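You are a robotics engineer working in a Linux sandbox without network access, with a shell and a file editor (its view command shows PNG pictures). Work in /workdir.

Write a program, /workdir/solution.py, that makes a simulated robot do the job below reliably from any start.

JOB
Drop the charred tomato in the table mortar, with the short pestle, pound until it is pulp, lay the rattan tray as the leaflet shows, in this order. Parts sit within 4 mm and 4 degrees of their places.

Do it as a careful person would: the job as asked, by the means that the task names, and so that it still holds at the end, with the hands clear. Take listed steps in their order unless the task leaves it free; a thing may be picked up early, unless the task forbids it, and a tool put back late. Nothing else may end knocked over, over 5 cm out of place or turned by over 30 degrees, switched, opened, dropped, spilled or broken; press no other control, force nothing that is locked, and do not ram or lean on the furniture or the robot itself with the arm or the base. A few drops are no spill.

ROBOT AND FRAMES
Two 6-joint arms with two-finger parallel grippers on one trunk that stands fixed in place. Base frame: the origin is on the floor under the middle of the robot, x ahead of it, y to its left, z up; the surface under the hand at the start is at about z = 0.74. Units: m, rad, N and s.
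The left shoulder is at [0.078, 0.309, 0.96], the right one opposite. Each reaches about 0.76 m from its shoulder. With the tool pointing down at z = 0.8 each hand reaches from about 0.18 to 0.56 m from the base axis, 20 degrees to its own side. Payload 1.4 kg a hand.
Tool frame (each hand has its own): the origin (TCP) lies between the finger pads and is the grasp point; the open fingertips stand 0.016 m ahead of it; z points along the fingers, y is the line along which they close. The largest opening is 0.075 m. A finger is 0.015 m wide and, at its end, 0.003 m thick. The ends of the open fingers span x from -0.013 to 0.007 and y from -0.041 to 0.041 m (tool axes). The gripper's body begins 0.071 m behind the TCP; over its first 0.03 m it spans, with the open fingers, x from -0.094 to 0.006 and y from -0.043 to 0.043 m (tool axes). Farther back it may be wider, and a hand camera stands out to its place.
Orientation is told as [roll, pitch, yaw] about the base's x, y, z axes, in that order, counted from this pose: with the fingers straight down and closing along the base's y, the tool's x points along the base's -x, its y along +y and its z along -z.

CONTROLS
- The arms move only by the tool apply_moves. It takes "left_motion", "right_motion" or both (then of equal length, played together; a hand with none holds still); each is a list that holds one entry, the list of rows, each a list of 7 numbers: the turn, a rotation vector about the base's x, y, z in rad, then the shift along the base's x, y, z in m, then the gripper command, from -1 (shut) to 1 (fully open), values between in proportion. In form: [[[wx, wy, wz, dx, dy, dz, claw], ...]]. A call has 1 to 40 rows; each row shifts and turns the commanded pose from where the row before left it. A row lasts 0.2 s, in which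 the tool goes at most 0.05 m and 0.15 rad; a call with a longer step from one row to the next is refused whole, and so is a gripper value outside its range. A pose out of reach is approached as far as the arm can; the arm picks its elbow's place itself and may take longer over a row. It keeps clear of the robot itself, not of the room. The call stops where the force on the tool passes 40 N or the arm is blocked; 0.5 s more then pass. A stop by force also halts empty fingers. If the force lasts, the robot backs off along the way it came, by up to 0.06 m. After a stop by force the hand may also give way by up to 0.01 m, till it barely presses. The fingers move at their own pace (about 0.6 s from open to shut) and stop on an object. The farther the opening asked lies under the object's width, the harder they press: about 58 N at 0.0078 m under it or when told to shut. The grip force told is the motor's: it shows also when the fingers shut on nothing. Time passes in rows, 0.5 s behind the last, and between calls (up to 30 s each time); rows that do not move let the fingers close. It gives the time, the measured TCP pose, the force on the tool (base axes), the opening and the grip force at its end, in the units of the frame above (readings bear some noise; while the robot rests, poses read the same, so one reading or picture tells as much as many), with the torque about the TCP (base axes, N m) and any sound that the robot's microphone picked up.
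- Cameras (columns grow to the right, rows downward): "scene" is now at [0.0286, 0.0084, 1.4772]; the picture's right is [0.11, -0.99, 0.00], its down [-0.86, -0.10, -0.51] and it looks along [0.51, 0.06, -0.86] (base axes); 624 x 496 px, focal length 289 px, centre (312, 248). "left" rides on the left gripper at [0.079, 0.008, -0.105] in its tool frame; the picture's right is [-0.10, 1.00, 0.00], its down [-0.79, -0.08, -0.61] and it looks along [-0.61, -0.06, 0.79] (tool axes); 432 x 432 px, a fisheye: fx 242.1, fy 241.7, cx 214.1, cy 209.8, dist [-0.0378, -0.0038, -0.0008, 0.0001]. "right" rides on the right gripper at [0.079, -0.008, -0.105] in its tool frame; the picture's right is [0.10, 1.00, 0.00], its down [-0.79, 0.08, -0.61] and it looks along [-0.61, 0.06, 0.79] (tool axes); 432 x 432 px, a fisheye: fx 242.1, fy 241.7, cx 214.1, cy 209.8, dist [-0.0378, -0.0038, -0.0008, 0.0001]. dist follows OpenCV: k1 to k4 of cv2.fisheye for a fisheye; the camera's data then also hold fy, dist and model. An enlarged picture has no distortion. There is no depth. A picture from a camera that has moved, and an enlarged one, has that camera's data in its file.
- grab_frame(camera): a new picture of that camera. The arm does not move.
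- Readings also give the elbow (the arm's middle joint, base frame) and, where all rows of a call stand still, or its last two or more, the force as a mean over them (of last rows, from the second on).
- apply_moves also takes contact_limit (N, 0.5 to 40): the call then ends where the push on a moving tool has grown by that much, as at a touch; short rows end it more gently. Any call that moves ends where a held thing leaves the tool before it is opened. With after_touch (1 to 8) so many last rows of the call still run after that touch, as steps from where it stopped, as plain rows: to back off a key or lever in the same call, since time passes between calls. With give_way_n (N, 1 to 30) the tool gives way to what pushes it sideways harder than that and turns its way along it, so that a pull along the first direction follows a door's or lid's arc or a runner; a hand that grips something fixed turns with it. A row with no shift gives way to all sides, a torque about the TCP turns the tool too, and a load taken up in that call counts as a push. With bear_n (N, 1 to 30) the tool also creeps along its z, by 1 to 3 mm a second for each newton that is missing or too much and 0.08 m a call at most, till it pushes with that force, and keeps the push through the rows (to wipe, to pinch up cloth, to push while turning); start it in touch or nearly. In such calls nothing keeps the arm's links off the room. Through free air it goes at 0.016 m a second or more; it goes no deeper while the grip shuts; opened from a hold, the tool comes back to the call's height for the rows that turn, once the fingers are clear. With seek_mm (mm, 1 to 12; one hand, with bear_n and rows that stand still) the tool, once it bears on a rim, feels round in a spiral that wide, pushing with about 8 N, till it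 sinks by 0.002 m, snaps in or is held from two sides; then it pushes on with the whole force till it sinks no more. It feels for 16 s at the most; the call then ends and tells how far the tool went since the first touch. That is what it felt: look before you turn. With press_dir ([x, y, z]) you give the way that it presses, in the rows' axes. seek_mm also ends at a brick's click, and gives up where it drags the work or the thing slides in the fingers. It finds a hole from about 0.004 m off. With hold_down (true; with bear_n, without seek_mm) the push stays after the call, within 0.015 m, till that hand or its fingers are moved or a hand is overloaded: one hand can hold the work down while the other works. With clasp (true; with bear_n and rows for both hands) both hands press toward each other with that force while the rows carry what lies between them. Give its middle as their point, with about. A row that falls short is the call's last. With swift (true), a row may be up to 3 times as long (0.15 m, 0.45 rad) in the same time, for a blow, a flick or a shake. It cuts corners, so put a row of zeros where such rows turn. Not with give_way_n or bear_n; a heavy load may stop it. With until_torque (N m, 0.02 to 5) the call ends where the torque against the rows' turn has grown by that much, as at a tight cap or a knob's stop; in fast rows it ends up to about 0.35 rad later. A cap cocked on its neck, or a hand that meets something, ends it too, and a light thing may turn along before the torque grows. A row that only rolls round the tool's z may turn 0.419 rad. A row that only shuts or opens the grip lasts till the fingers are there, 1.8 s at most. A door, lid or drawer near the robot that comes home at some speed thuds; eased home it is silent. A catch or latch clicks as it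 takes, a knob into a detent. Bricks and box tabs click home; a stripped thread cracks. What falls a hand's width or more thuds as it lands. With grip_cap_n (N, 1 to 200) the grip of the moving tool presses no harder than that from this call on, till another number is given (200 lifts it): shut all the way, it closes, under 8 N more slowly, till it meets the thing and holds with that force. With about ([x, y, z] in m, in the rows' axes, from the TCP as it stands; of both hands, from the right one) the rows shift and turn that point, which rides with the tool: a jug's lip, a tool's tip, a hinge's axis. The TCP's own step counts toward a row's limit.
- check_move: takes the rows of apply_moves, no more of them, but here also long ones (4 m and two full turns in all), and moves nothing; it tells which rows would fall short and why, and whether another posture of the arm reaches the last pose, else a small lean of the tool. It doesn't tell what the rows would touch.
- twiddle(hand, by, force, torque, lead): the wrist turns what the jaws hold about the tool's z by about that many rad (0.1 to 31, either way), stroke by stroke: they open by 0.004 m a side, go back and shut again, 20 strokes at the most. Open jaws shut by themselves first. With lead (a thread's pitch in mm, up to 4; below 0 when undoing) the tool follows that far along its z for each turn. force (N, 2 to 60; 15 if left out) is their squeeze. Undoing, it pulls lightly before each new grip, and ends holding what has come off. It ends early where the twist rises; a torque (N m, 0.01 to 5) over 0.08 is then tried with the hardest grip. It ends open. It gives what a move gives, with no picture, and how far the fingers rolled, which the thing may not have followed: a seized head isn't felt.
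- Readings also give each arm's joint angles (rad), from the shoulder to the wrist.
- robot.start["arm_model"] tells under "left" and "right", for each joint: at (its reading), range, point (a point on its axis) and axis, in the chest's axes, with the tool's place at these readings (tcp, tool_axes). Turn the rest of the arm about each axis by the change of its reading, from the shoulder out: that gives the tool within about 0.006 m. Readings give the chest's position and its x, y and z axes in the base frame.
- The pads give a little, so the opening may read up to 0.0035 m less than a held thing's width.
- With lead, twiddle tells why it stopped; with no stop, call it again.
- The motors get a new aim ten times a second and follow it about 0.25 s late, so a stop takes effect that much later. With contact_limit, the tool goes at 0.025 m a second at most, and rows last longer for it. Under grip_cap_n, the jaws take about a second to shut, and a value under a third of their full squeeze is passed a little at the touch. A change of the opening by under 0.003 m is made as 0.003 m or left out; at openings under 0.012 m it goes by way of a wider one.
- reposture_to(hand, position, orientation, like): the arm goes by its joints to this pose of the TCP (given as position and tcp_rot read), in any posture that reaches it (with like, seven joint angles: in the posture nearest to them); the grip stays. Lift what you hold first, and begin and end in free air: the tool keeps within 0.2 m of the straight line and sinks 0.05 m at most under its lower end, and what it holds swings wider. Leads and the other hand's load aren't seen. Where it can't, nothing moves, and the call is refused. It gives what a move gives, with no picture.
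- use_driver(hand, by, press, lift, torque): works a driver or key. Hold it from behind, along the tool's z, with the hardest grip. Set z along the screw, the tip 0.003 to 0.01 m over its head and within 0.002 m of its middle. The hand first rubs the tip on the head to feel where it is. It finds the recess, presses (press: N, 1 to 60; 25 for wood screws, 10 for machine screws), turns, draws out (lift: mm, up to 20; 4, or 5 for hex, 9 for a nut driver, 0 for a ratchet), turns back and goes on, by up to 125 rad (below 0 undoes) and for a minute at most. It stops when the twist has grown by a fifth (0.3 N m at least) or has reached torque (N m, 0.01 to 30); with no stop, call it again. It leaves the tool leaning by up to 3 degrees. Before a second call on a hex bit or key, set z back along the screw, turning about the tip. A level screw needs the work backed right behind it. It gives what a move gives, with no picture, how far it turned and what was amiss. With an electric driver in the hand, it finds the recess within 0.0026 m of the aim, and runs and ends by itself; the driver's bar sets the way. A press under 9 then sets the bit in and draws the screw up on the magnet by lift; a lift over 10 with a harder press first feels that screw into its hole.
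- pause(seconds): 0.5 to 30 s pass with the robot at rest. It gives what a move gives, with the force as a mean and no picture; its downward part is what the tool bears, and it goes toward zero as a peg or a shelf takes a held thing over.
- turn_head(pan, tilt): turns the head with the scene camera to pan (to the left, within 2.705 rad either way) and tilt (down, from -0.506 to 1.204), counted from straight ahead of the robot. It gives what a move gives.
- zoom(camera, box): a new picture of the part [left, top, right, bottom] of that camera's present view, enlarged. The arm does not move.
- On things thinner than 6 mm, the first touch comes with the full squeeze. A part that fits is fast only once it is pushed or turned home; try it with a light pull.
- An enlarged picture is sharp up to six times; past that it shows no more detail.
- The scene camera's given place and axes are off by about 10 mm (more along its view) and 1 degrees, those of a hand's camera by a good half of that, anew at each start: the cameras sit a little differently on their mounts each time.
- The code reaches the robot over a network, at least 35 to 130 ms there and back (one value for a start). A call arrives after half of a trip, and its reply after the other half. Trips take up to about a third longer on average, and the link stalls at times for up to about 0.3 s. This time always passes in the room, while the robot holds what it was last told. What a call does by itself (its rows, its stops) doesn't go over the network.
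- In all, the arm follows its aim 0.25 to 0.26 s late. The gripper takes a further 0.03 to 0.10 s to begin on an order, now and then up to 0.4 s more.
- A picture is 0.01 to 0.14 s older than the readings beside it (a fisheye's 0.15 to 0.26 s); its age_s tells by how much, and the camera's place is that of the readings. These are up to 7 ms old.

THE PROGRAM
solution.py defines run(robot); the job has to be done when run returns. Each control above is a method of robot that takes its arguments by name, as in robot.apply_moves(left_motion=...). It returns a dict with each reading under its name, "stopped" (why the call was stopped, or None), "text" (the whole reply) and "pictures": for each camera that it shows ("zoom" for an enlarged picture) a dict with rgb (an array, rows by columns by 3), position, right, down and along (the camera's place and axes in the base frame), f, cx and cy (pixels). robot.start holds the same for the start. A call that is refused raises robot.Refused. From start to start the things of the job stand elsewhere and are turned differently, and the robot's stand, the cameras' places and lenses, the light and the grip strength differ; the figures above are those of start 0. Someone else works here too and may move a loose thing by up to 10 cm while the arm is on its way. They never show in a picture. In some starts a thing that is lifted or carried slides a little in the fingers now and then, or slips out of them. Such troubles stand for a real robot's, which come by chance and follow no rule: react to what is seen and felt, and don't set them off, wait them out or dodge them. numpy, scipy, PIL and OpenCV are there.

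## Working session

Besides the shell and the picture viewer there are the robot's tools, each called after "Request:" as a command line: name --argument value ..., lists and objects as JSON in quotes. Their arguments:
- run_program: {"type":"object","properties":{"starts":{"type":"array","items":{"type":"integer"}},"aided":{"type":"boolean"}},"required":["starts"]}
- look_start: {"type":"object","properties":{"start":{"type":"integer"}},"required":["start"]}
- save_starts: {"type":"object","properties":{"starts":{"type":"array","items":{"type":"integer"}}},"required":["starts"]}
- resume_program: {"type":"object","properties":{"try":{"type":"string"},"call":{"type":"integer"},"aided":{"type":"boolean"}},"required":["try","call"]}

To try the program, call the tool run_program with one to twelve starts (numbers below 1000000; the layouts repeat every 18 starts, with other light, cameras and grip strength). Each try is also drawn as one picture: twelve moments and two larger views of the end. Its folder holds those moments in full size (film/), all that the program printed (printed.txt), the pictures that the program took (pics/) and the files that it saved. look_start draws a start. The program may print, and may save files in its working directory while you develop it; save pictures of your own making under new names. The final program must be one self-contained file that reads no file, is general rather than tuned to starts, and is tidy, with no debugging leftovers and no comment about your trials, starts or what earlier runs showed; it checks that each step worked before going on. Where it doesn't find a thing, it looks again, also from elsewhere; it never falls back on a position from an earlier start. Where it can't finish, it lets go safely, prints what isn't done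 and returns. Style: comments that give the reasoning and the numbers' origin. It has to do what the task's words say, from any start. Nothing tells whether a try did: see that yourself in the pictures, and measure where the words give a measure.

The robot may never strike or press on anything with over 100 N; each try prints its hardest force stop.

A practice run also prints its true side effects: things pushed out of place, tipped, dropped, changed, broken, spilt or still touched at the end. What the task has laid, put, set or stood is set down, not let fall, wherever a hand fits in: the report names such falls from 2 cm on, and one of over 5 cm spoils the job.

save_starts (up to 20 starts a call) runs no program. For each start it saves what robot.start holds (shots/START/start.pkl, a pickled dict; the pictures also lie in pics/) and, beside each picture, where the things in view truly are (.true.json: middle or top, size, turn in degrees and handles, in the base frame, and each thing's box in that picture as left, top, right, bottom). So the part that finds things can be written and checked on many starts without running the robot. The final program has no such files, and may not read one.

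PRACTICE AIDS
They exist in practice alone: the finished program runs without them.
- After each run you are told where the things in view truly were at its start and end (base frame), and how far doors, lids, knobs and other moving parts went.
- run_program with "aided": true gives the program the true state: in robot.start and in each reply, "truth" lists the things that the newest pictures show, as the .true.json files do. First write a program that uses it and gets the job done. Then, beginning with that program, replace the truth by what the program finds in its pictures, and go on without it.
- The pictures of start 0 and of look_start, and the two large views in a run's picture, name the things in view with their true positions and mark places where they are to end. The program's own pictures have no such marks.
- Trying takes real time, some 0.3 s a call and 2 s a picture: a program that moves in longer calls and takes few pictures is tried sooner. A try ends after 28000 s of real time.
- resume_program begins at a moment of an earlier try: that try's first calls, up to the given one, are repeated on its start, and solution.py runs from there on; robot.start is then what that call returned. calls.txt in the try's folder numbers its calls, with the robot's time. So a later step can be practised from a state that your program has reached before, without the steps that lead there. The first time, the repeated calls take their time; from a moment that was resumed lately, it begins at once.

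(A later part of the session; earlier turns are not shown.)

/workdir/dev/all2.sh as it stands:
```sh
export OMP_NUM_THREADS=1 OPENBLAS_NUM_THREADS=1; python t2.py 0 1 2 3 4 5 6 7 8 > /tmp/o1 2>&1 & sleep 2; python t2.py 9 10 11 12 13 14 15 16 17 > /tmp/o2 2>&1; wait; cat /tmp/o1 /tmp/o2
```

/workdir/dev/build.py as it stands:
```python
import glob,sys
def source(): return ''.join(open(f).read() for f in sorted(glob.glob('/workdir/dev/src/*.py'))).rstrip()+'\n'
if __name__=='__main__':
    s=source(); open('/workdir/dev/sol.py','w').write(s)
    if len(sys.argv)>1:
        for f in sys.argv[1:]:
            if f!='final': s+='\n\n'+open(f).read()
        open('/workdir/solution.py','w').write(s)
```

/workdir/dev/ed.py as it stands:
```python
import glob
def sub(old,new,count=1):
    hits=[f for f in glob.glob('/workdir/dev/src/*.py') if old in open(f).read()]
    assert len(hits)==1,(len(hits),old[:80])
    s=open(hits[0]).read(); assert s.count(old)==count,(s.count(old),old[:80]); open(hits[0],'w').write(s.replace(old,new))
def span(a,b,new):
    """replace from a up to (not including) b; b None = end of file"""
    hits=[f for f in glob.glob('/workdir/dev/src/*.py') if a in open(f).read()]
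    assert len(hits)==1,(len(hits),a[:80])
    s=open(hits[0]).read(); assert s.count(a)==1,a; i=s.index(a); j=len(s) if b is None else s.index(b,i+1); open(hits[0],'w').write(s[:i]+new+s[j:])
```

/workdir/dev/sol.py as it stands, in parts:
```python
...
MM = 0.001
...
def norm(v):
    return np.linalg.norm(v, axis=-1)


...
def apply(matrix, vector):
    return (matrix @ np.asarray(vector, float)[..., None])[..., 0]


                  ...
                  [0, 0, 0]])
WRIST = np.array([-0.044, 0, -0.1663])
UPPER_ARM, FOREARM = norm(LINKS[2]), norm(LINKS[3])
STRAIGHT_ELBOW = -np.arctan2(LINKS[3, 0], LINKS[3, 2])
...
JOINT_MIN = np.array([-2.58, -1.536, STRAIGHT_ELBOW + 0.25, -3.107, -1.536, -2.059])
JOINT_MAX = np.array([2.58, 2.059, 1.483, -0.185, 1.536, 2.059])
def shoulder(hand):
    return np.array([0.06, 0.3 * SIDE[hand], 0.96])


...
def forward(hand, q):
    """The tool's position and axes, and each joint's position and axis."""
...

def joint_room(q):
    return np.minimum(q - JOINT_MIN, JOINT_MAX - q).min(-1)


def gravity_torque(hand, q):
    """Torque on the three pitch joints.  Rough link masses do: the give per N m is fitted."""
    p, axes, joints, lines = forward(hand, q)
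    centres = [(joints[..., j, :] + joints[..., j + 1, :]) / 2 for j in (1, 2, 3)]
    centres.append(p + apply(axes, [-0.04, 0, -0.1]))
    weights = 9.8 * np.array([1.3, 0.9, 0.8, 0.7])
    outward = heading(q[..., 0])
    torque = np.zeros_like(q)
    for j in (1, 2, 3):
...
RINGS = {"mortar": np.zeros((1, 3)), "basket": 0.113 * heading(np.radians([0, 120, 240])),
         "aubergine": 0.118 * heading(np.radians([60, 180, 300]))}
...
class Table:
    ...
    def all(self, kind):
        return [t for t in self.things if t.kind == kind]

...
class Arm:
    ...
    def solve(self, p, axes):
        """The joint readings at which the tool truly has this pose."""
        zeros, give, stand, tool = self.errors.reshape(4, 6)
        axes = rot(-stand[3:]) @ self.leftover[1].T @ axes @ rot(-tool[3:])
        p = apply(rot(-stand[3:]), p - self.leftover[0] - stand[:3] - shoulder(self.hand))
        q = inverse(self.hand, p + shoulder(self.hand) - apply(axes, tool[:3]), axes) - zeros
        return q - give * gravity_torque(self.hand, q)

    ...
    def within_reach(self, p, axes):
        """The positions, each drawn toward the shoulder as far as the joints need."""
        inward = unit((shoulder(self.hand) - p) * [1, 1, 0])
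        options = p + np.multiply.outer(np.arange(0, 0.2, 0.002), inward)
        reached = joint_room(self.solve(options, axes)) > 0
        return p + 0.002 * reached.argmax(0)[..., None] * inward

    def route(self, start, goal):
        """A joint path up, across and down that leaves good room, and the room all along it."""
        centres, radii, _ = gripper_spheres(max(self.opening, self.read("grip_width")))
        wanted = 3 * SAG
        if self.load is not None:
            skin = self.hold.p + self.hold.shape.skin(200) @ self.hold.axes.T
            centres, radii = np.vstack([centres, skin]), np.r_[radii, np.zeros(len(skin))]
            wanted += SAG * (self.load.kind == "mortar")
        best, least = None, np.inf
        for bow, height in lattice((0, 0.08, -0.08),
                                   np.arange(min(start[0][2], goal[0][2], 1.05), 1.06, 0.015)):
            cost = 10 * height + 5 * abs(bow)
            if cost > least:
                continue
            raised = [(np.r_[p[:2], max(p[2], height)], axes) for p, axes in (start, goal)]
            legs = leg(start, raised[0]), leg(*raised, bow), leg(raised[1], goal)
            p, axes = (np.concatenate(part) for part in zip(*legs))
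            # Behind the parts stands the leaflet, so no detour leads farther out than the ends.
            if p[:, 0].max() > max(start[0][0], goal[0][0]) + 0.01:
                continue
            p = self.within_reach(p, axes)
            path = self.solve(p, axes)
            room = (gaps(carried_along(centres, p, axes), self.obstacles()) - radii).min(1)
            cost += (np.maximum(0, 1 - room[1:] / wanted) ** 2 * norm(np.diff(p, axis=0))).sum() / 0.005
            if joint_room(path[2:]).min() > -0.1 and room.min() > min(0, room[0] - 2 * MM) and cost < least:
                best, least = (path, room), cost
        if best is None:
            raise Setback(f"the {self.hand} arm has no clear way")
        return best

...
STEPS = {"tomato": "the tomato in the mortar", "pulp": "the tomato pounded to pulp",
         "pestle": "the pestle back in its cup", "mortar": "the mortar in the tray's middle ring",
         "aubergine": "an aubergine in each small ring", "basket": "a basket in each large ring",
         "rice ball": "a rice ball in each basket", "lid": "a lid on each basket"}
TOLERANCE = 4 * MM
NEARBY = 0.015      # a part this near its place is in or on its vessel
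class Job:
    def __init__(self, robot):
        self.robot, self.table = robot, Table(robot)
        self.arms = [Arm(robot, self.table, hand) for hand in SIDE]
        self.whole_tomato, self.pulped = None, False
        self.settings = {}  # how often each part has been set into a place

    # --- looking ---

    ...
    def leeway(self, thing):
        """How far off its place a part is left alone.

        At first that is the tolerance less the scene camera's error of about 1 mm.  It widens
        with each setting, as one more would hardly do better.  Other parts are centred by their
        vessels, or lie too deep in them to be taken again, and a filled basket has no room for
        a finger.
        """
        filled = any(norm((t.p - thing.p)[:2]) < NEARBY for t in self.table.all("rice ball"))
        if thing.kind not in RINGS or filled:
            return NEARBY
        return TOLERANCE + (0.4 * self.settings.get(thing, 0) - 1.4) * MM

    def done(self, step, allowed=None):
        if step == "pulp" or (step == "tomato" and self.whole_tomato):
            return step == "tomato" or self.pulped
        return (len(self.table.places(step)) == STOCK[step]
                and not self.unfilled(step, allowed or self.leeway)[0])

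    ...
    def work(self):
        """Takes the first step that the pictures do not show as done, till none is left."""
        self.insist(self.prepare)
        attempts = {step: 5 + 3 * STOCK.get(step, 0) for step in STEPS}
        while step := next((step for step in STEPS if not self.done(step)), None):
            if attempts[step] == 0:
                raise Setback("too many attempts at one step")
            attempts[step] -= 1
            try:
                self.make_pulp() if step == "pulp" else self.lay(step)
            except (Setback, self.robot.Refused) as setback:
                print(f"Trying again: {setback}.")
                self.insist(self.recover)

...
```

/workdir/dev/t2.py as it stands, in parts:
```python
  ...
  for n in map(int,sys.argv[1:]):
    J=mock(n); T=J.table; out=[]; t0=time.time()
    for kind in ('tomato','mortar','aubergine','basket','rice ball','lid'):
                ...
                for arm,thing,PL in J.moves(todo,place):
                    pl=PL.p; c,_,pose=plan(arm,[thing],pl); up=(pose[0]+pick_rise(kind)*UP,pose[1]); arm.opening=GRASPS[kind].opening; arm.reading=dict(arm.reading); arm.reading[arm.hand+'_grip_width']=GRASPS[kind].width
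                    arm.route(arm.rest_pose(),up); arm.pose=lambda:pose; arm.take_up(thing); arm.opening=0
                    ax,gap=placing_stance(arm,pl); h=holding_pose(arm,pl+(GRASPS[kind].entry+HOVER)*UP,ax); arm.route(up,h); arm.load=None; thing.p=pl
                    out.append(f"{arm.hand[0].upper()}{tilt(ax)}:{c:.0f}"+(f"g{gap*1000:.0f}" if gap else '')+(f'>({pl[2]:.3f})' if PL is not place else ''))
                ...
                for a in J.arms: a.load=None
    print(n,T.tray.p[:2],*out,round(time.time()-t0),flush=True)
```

```bash
cd /workdir/dev; cat > e1.py <<'E'
from ed import *
sub('''def joint_room(q):
    return np.minimum(q - JOINT_MIN, JOINT_MAX - q).min(-1)
''','''def joint_room(q):
    """How far a posture is from a joint's limit, or from one that the robot refuses.

    By check_move it refuses those that bring the hand camera to the plate under the shoulders
    or to the shoulder's column.  A millimetre from there counts as 0.005 rad.
    """
    p, axes = forward("left", q)[:2]
    camera = p + apply(axes, CAMERA) - shoulder("left")
    plate = np.maximum(camera[..., 0] - 0.12, camera[..., 2] + 0.075)
    body = np.minimum(plate, norm(camera[..., :2]) - 0.085)
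    return np.minimum(np.minimum(q - JOINT_MIN, JOINT_MAX - q).min(-1), 5 * body)
''')
sub('''WRIST = np.array([-0.044, 0, -0.1663])
''','''WRIST, CAMERA = np.array([[-0.044, 0, -0.1663], [0.088, 0, -0.117]])  # in the tool frame
''')
sub('''        reached = joint_room(self.solve(options, axes)) > 0
''','''        q = self.solve(options, axes)
        reached = (q[..., 2] > JOINT_MIN[2]) & (q[..., 3] < JOINT_MAX[3])
''')
sub('joint_room(path[2:]).min() > -0.1 and room.min() > min(0, room[0] - 2 * MM) and cost < least:','''cost < least and all(r.min() > min(0, r[0]) - give for r, give in
                                    ((joint_room(path), 0.02), (room, MM))):''')
sub('''        self.settings = {}  # how often each part has been set into a place
''','''        self.settings = {}  # how often each part has been set into a place
        self.passed = set()  # the steps that have once been seen done
''')
span('''        At first that is the tolerance less''','''    def done(self''','''        At first that is the tolerance less the scene camera's error of about 1 mm.  It widens
        with each setting, as one more would hardly do better, and once the step is passed.
        Other parts are centred by their vessels or lie too deep in them to be taken again, and
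        a filled basket has no room for a finger.
        """
        filled = any(norm((t.p - thing.p)[:2]) < NEARBY for t in self.table.all("rice ball"))
        if thing.kind not in RINGS or filled:
            return NEARBY
        settings = 5 if thing.kind in self.passed else self.settings.get(thing, 1)
        return TOLERANCE - MM + 0.4 * MM * (settings - 1)

''')
sub('''            attempts[step] -= 1
''','''            attempts[step] -= 1
            self.passed.update(list(STEPS)[:list(STEPS).index(step)])
''')
E
python e1.py; python build.py; sed -i 's/up=(pose\[0\]+pick_rise(kind)\*UP,pose\[1\])/up=(pose[0]+pick_rise(kind)*way_out(pose[1])+SAG\/2*UP,pose[1])/; s/arm.route(arm.rest_pose(),up);/r1=arm.route(arm.rest_pose(),up);/; s/entry+HOVER)\*UP,ax); arm.route(up,h);/entry+HOVER+SAG)*UP,ax); r2=arm.route(up,h); RM.append((min(r2[1][5:-4],default=1),len(paced(arm.hand,r2[0],np.clip(0.7*r2[1][1:],.012,.04))),kind[:3]));/; s/out=\[\]; t0/out=[]; RM=[]; t0/; s/round(time.time()-t0),flush/round(time.time()-t0),"%.0f"%(min(RM)[0]*1e3),min(RM)[2],max(r[1] for r in RM),flush/' t2.py; time bash all2.sh
```

```text
0 [0.54 0.04] | R18:4g12 | R31:0 | R24:0>(0.740) L24:0 R30:0 R24:0 | L45:2 L27:0 L27:0 | R54:16g28 R36:11g24 R18:8g22 | L48:1 L15:0 L30:0 25 14 bas 39
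1 [0.48 0.04] | R18:4g12 | R29:0 | R21:0>(0.740) L18:0 R21:0 R21:0 | L33:0 L27:0 L27:0 | R45:12g26 R33:10g24 R15:8g22 | L39:0 L15:0 L21:0 29 9 bas 38
2 [0.52 0.04] | R18:4g12 | R29:0 | R27:0 R18:0>(0.740) L21:0 R21:0 | L39:1 L27:0 L27:0 | R54:14g28 R15:8g22 R33:10g24 | L45:0 L27:0 L15:0 35 17 bas 40
3 [0.41 0.09] | R18:4g12 | R29:0 | R21:0>(0.808) L21:0 R21:0 R21:0 | L27:0 L27:0 L27:0 | R36:11g24 R33:10g24 R15:8g22 | L21:0 L15:0 L21:0 44 21 bas 33
4 [0.47 0.05] | R18:4g12 | R29:0 | R18:0>(0.745) L21:0 R21:0 R21:0 | L30:0 L27:0 L27:0 | R45:12g26 R33:10g24 R15:8g22 | L36:0 L15:0 L21:0 37 11 bas 37
5 [0.48 0.05] | R18:4g12 | R29:0 | R21:0>(0.808) L21:0 R21:0 R21:0 | L30:0 L27:0 L27:0 | R45:12g26 R33:10g24 R15:8g22 | L36:0 L15:0 L21:0 35 7 bas 36
6 [0.52 0.09] | R18:4g12 | L31:0 | R24:0>(0.740) L21:0 R33:0 R27:0 | L39:1 L27:0 L27:0 | R24:0g2>(0.740) L42:12g26 R45:12g26 R18:8g22 | L42:0 L15:0 L33:0 44 15 bas 34
7 [0.48 0.  ] | R18:4g12 | R27:0 | R45:6 R21:0 R21:0 | L36:0 L27:0 L24:0 | R39:11g26 R24:9g22 R15:8g22 | L42:0 L15:0 L27:0 24 11 bas 34
8 [0.44 0.05] | R18:4g12 | R27:0 | R21:0>(0.745) L21:0 R21:0 R21:0 | L27:0 L27:0 L24:0 | R36:11g24 R27:9g24 R15:8g22 | L30:0 L15:0 L18:0 36 20 bas 31
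9 [0.49 0.04] | R18:4g12 | R29:0 | R21:0 R18:0>(0.740) L21:0 R21:0 | L36:0 L27:0 L27:0 | R48:12g26 R15:8g22 R33:10g24 | L39:0 L24:0 L21:0 27 19 bas 34
10 [0.51 0.05] | R18:4g12 | R29:0 | R27:0 R24:0>(0.745) L21:0 R27:0 | L39:1 L27:0 L27:0 | R54:14g28 R15:8g22 R36:10g24 | L42:0 L27:0 L33:0 30 20 bas 32
11 [ 0.53 -0.1 ] | R18:4g12 | R27:0 | R42:1 R24:0 R27:0 | R39:1 L27:0 L42:1 | R42:12g26 R21:8g22 R15:8g22 | L15:0>(0.740) R42:0 L21:0 L48:1 33 11 bas 35
12 [0.53 0.05] | R18:4g12 | R31:0 | R24:0>(0.740) L21:0 R30:0 R27:0 | L45:1 L27:0 L27:0 | R18:0g2>(0.740) L48:12g26 R39:11g26 R18:8g22 | L48:0 L15:0 L27:0 57 12 bas 38
13 [0.5 0.1] | R18:4g12 | R31:0 | R30:0 R27:0>(0.745) L21:0 R27:0 | L33:0 L27:0 L27:0 | R54:25g38 R18:8g22 R42:11g26 | L36:0 L21:0 L27:0 36 21 bas 31
14 [0.53 0.09] | R18:4g12 | L31:0 | R24:0>(0.740) L21:0 R30:0 R27:0 | L42:1 L27:0 L27:0 | R21:0g2>(0.745) L42:12g26 R48:12g26 R18:8g22 | L45:0 L15:0 L33:0 45 9 bas 35
15 [0.48 0.1 ] | R18:4g12 | L29:0 | R18:0>(0.745) L21:0 R24:0 R21:0 | L27:0 L27:0 L27:0 | L45:12g26 R42:11g26 R15:8g22 | L33:0 L15:0 L24:0 34 15 bas 35
16 [0.48 0.  ] | R18:4g12 | R27:0 | R45:6 R21:0 R21:0 | L36:0 L27:0 L27:0 | R39:11g26 R24:9g22 R15:8g22 | L42:0 L15:0 L27:0 30 19 bas 41
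17 [0.43 0.05] | R18:4g12 | R27:0 | R21:0>(0.808) L21:0 R21:0 R21:0 | L27:0 L27:0 L24:0 | R36:10g24 R24:9g22 R15:8g22 | L27:0 L15:0 L18:0 33 20 bas 31
real	5m30.605s
user	9m24.029s
sys	0m10.416s
```

```bash
cd /workdir/dev; wc -l src/*; cat src/00_head.py src/10_kin.py src/20_shapes.py
```

```text
   23 src/00_head.py
  129 src/10_kin.py
  207 src/20_shapes.py
   88 src/30_view.py
  231 src/40_fit.py
  217 src/50_table.py
   96 src/60_gripper.py
  331 src/70_arm.py
  251 src/80_handling.py
  238 src/90_job.py
 1811 total
"""Pound the tomato in the mortar, then lay the rattan tray as the leaflet shows.

Every part is a solid of revolution of known size, so it is found by fitting its outline to
a picture.  The scene camera stands still and defines the frame in which the parts are kept.
The arms' readings are off by more than the 4 mm asked for, so each hand camera is located
against the tray's weave and the parts' outlines.  That calibrates the arm, and it guides the
last millimetres of every pick and every placing.  After each step the scene camera checks
the table again, and the next step is chosen from what it shows.

Lengths are in metres and angles in radians unless a table says millimetres.
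"""
import cv2
import numpy as np
from scipy.optimize import least_squares

MM = 0.001
UP = np.array([0.0, 0.0, 1.0])


class Setback(Exception):
    """A step went wrong in a way that another look and another attempt may mend."""


# ---------------------------------------------------------------------------------------------
# Rotations and the arms' kinematics.  These work on stacks of poses as well as on single ones.
# ---------------------------------------------------------------------------------------------

def norm(v):
    return np.linalg.norm(v, axis=-1)


def unit(v):
    return v / np.maximum(norm(v)[..., None], 1e-12)


def rot(vector):
    return cv2.Rodrigues(np.array(vector, float))[0]


def rotvec(matrix):
    return cv2.Rodrigues(np.array(matrix, float))[0][:, 0]


def turn(axis, angle):
    """Rotation about the axis 'x', 'y' or 'z'."""
    k = "xyz".index(axis)
    i, j = (k + 1) % 3, (k + 2) % 3
    m = np.zeros(np.shape(angle) + (3, 3))
    m[..., k, k] = 1
    m[..., i, i] = m[..., j, j] = np.cos(angle)
    m[..., j, i] = np.sin(angle)
    m[..., i, j] = -np.sin(angle)
    return m


def apply(matrix, vector):
    return (matrix @ np.asarray(vector, float)[..., None])[..., 0]


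def heading(angle):
    return apply(turn("z", angle), [1, 0, 0])


def lattice(*axes):
    """All combinations of the values, one to a row."""
    return np.stack(np.meshgrid(*axes, indexing="ij"), -1).reshape(-1, len(axes))


# Links and joint ranges are those of the robot's arm_model.  The joints are counted here as
# yaw, shoulder, elbow, wrist pitch, wrist roll and spin.
SIDE = {"left": 1.0, "right": -1.0}
DOWN = np.diag([-1.0, 1.0, -1.0])
AXES = "zyyyxz"
LINKS = np.array([[0, 0, 0], [0.02, 0, 0], [0, 0, 0.264], [0.245, 0, 0.06], [0, 0, -0.074],
                  [0, 0, 0]])
WRIST, CAMERA = np.array([[-0.044, 0, -0.1663], [0.088, 0, -0.117]])  # in the tool frame
UPPER_ARM, FOREARM = norm(LINKS[2]), norm(LINKS[3])
STRAIGHT_ELBOW = -np.arctan2(LINKS[3, 0], LINKS[3, 2])
# The elbow is kept 0.25 rad from straight, where the tool would stop following small steps,
# and the wrist pitch 0.15 rad from its upper stop.
JOINT_MIN = np.array([-2.58, -1.536, STRAIGHT_ELBOW + 0.25, -3.107, -1.536, -2.059])
JOINT_MAX = np.array([2.58, 2.059, 1.483, -0.185, 1.536, 2.059])


def shoulder(hand):
    return np.array([0.06, 0.3 * SIDE[hand], 0.96])


def tool_axes(azimuth, tilt, roll=0.0):
    """The tool leaning by tilt, fingertips toward azimuth; with no roll the jaws close level."""
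    return turn("z", azimuth) @ turn("x", roll) @ turn("y", -tilt) @ DOWN


def forward(hand, q):
    """The tool's position and axes, and each joint's position and axis."""
    p, axes, points, lines = shoulder(hand) + 0 * q[..., :3], np.eye(3), [], []
    for j, name in enumerate(AXES):
        p = p + apply(axes, LINKS[j])
        axes = axes @ turn(name, q[..., j])
        points.append(p)
        lines.append(axes[..., "xyz".index(name)])
    axes = axes @ DOWN
    return p - apply(axes, WRIST), axes, np.stack(points, -2), np.stack(lines, -2)


def inverse(hand, p, axes):
    """Joint angles with the elbow up.  Out of reach the elbow comes out straight."""
    w = p + apply(axes, WRIST) - shoulder(hand)
    yaw = np.arctan2(w[..., 1], w[..., 0])
    m = turn("z", -yaw) @ axes @ DOWN
    roll = -np.arcsin(np.clip(m[..., 1, 2], -1, 1))
    pitch = np.arctan2(m[..., 0, 2], m[..., 2, 2])
    spin = np.arctan2(m[..., 1, 0], m[..., 1, 1])
    out = norm(w[..., :2]) - LINKS[1, 0] - LINKS[4, 2] * np.sin(pitch)
    up = w[..., 2] - LINKS[4, 2] * np.cos(pitch)
    span = np.hypot(out, up)

    def corner(a, b, opposite):
        return np.arccos(np.clip((a * a + b * b - opposite ** 2) / (2 * a * b), -1, 1))

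    lift = np.arctan2(out, up) - corner(UPPER_ARM, span, FOREARM)
    elbow = STRAIGHT_ELBOW + np.pi - corner(UPPER_ARM, FOREARM, span)
    return np.stack([yaw, lift, elbow, pitch - lift - elbow, roll, spin], -1)


def joint_room(q):
    """How far a posture is from a joint's limit, or from one that the robot refuses.

    By check_move it refuses those that bring the hand camera to the plate under the shoulders
    or to the shoulder's column.  A millimetre from there counts as 0.005 rad.
    """
    p, axes = forward("left", q)[:2]
    camera = p + apply(axes, CAMERA) - shoulder("left")
    plate = np.maximum(camera[..., 0] - 0.12, camera[..., 2] + 0.075)
    body = np.minimum(plate, norm(camera[..., :2]) - 0.085)
    return np.minimum(np.minimum(q - JOINT_MIN, JOINT_MAX - q).min(-1), 5 * body)


def gravity_torque(hand, q):
    """Torque on the three pitch joints.  Rough link masses do: the give per N m is fitted."""
    p, axes, joints, lines = forward(hand, q)
    centres = [(joints[..., j, :] + joints[..., j + 1, :]) / 2 for j in (1, 2, 3)]
    centres.append(p + apply(axes, [-0.04, 0, -0.1]))
    weights = 9.8 * np.array([1.3, 0.9, 0.8, 0.7])
    outward = heading(q[..., 0])
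    torque = np.zeros_like(q)
    for j in (1, 2, 3):
        for centre, weight in zip(centres[j - 1:], weights[j - 1:]):
            torque[..., j] += weight * ((centre - joints[..., j, :]) * outward).sum(-1)
    return torque


# ---------------------------------------------------------------------------------------------
# The parts
# ---------------------------------------------------------------------------------------------

class Shape:
    """A solid of revolution.

    profile: (radius, height) in mm, from the foot's middle outward, up and back to the axis.
    creases: corners of the profile that show as a line even where they are no silhouette.
    faint: corners that do not show, since the same material lies behind them.
    """
    CELL, FIELD = 0.5 * MM, 0.09    # grain of the distance table, and its reach round the solid

    def __init__(self, profile, creases=(), faint=(), step=2.5 * MM):
        self.profile = v = np.array(profile, float) * MM
        self.radius, self.height = v.max(0)
        self.step = step
        self.sides = d = np.diff(v, axis=0)
        self.normals = unit(np.column_stack([d[:, 1], -d[:, 0]]))
        self.convex = np.r_[False, d[:-1, 0] * d[1:, 1] > d[:-1, 1] * d[1:, 0]]
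        self.convex[list(faint)] = False
        self.creased = np.isin(np.arange(len(d)), creases)
        # An outline is made of arcs of the corners' circles and of lines along the sides.
        self.arcs = np.array([(i, a) for i in range(1, len(d)) for a in np.linspace(
            0, 2 * np.pi, max(8, int(2 * np.pi * v[i, 0] / step)), endpoint=False)])
        counts = np.maximum(1, norm(d) / step).astype(int)
        self.lines = np.array([(i, (k + 0.5) / n) for i, n in enumerate(counts)
                               for k in range(n) if self.normals[i, 0] > 1e-6])
        size = (np.array([self.height + 2 * self.FIELD, self.radius + self.FIELD]) / self.CELL)
        solid = np.zeros(size.astype(int), np.uint8)
        cv2.fillPoly(solid, [np.round((v + [0, self.FIELD]) / self.CELL).astype(np.int32)], 1)
        self.table = self.CELL * (cv2.distanceTransform(1 - solid, cv2.DIST_L2, 5)
                                  - cv2.distanceTransform(solid, cv2.DIST_L2, 5))

    def outline(self, eye):
        """Points of the outline seen from eye, with their tangents and outward normals."""
        v, d, n = self.profile, self.sides, self.normals
        away = norm(eye[:2])
        i, angle = self.arcs[:, 0].astype(int), self.arcs[:, 1]
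        below, above = (n[j, 0] * (away * np.cos(angle) - v[i, 0])
                        + n[j, 1] * (eye[2] - v[i, 1]) > 0 for j in (i - 1, i))
        shown = ((below != above) & self.convex[i]) | (below & above & self.creased[i])
        i, angle = i[shown], angle[shown]
        j, along = self.lines[:, 0].astype(int), self.lines[:, 1:]
        grazing = (v[j, 0] - n[j, 1] * (eye[2] - v[j, 1]) / n[j, 0]) / max(away, 1e-6)
        shown = np.tile(np.flatnonzero(abs(grazing) < 1), 2)
        j, along = j[shown], along[shown]
        sides = np.arccos(grazing[shown]) * np.repeat([1, -1], len(shown) // 2)
        spun = turn("z", np.r_[angle, sides] + np.arctan2(eye[1], eye[0]))
        points = np.insert(np.vstack([v[i], v[j] + along * d[j]]), 1, 0, axis=1)
        normals = np.insert(np.vstack([n[i - 1] + n[i], n[j]]), 1, 0, axis=1)
        tangents = np.vstack([np.tile([0, 1, 0], (len(i), 1)), np.insert(d[j], 1, 0, axis=1)])
        return apply(spun, points), apply(spun, unit(tangents)), apply(spun, normals)

    def hit(self, eye, rays):
        """How far each ray goes till it meets one of the profile's cones; inf if it misses."""
        start = self.profile[:-1]
        rise = np.where(abs(self.sides[:, 1]) < 1e-5, 1e-5, self.sides[:, 1])
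        slope = self.sides[:, 0] / rise
        radius, growth = start[:, 0] + slope * (eye[2] - start[:, 1]), rays[:, 2:] * slope
        a = (rays[:, :2] ** 2).sum(1)[:, None] - growth ** 2 + 1e-15
        b = (rays[:, :2] @ eye[:2])[:, None] - radius * growth
        square = b * b - a * (eye[:2] @ eye[:2] - radius ** 2)
        way = (np.sqrt(np.maximum(square, 0)) * [[[-1]], [[1]]] - b) / a
        along = (eye[2] + way * rays[:, 2:] - start[:, 1]) / rise
        met = (square > 0) & (along >= 0) & (along <= 1) & (way > 0)
        return np.where(met, way, np.inf).min((0, 2))

    def distance(self, points):
        rows = ((points[..., 2] + self.FIELD) / self.CELL + 0.5).astype(int)
        columns = (np.hypot(points[..., 0], points[..., 1]) / self.CELL + 0.5).astype(int)
        return self.table[rows.clip(0, len(self.table) - 1),
                          columns.clip(0, self.table.shape[1] - 1)]

    def skin(self, count):
        """Points spread evenly over the surface, along a golden-angle spiral."""
        v = self.profile
        area = np.r_[0, np.cumsum(norm(self.sides) * (v[:-1, 0] + v[1:, 0]))]
        at = (np.arange(count) + 0.5) / count * area[-1]
        radius, height = (np.interp(at, area, v[:, k])[:, None] for k in (0, 1))
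        return radius * heading(2.4 * np.arange(count)) + height * UP


def bun(radius, height, squareness):
    """The profile of a superellipsoid."""
    t = np.linspace(-np.pi / 2, np.pi / 2, 15)
    wide, high = abs(np.cos(t)) ** (2 / squareness), abs(np.sin(t)) ** (2 / squareness)
    return np.column_stack([radius * wide, height / 2 * (1 + np.sign(t) * high)])


def hoop(inner, outer, height):
    return [(0, 0), (outer, 0), (outer, height), (inner, height), (inner, 0.1), (0, 0.1)]


# Profiles as measured from the parts' outlines in enlarged pictures.
SHAPES = {
    "tray": Shape([(0, 0), (80, 0), (80, 60), (167.6, 61), (167.7, 83.3), (164.3, 86),
                   (161.3, 86), (160, 68.5), (0, 68.5)], faint=(6,), step=6 * MM),
    "mortar": Shape([(0, 0), (36.9, 0), (36.5, 10), (34, 14), (53.5, 75), (55.2, 77),
                     (55.2, 83), (48.5, 83), (31, 26.4), (20, 19), (0, 17)]),
    "pestle": Shape([(0, 0), (12, 3), (16.2, 12), (16.2, 30), (12.7, 71), (11, 135),
                     (8.3, 140), (0, 140)]),
    "cup": Shape([(0, 0), (26, 0), (25, 40.5), (20.3, 40.5), (20.3, 0.1), (0, 0.1)]),
    "basket": Shape([(0, 0), (37.2, 0), (38, 12), (37.5, 68), (34.4, 68), (34.6, 13),
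                     (0, 13)], creases=(2, 5)),
    "lid": Shape([(0, 28), (40, 28), (40, 0), (42.7, 0), (42.7, 28.2), (42.9, 31), (7.9, 32.2),
                  (9.4, 48), (6.3, 52), (0, 52)], creases=(4, 6)),
    "rice ball": Shape(bun(27, 44, 3.1)),
    "aubergine": Shape(bun(18.9, 33.8, 2.25)),
    "tomato": Shape(bun(22.3, 32, 2.2)),
    "mortar ring": Shape(hoop(40, 45, 8)),
    "basket ring": Shape(hoop(41, 46, 6.5)),
    "aubergine ring": Shape(hoop(22, 26, 6.5)),
}
# Lowest and highest (log red/green, log green/blue) of each material, the camera's cast taken
# off: what most of its pixels have, widened a little for colour thrown on it by its neighbours.
HUES = {
    "tray": ((0.18, 0.3), (0.42, 0.62)),
    "mortar": ((0.2, 0.0), (1.0, 0.55)),
    "pestle": ((0.22, 0.28), (0.42, 0.56)),
    "cup": ((0.03, 0.28), (0.28, 0.56)),
    "basket": ((0.08, 0.28), (0.27, 0.62)),
    "lid": ((0.08, 0.03), (0.7, 0.56)),
    "rice ball": ((-0.12, -0.02), (0.13, 0.24)),
    "aubergine": ((-0.38, 0.14), (-0.02, 0.75)),
    "tomato": ((0.62, 0.05), (1.6, 0.65)),
    "mat": ((-0.75, 0.13), (-0.34, 0.38)),
}
TABLE = 0.740           # as the task gives it; the scene camera's height is fitted to this
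MAT_FLOOR = 5 * MM      # the green serving trays' floor over the table
TRAY_FLOOR = 68.5 * MM  # the rattan tray's floor over its foot
# What goes into or onto what, and the height of its foot over that vessel's foot.
SEATS = {"tomato": ("mortar", 18 * MM), "pestle": ("cup", 0.0), "mortar": ("tray", TRAY_FLOOR),
         "aubergine": ("tray", TRAY_FLOOR), "basket": ("tray", TRAY_FLOOR),
         "rice ball": ("basket", 12 * MM), "lid": ("basket", 41.5 * MM)}
# The middles of the cane rings on the tray's floor, as measured in its picture.
RINGS = {"mortar": np.zeros((1, 3)), "basket": 0.113 * heading(np.radians([0, 120, 240])),
         "aubergine": 0.118 * heading(np.radians([60, 180, 300]))}


class Thing:
    """A part, with the position of its foot's middle and its axes."""

    def __init__(self, kind, p, axes=np.eye(3)):
        self.kind, self.shape = kind, SHAPES[kind]
        self.p, self.axes = np.array(p, float), axes
        self.held_at = None

    @property
    def middle(self):
        return self.p + self.axes[:, 2] * self.shape.height / 2

    @property
    def hinge(self):
        """The point about which it is likeliest to turn: between the fingers if it is held."""
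        return self.middle if self.held_at is None else self.held_at

    @property
    def size(self):
        """The radius of a ball round the middle that holds it all."""
        return np.hypot(self.shape.radius, self.shape.height / 2)

    @property
    def lean(self):
        return np.arccos(np.clip(self.axes[2, 2], -1, 1))

    def copy(self):
        return Thing(self.kind, self.p, self.axes)

    def solids(self):
        """The thing itself, and for the tray its rings as well."""
        rings = RINGS if self.kind == "tray" else {}
        return [self] + [Thing(f"{kind} ring", self.p + self.axes @ (middle + TRAY_FLOOR * UP))
                         for kind in rings for middle in rings[kind]]

    def outline(self, eye):
        points, tangents, normals = self.shape.outline((eye - self.p) @ self.axes)
        return self.p + points @ self.axes.T, tangents @ self.axes.T, normals @ self.axes.T

    def hit(self, eye, rays):
        way = np.full(len(rays), np.inf)
        to_middle = self.middle - eye
        near = to_middle @ to_middle - (rays @ to_middle) ** 2 < self.size ** 2
        if near.any():
            way[near] = self.shape.hit((eye - self.p) @ self.axes, rays[near] @ self.axes)
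        return way

    def distance(self, points):
        return self.shape.distance((points - self.p) @ self.axes)


class Place:
    """Where a part's foot belongs: at an offset from the vessel that takes it, or from the base."""

    def __init__(self, vessel, offset):
        self.vessel, self.offset = vessel, offset

    @property
    def p(self):
        return self.offset if self.vessel is None else self.vessel.p + self.vessel.axes @ self.offset


def first_hit(things, eye, rays):
    return np.min([np.full(len(rays), np.inf)]
                  + [solid.hit(eye, rays) for t in things for solid in t.solids()], axis=0)
```

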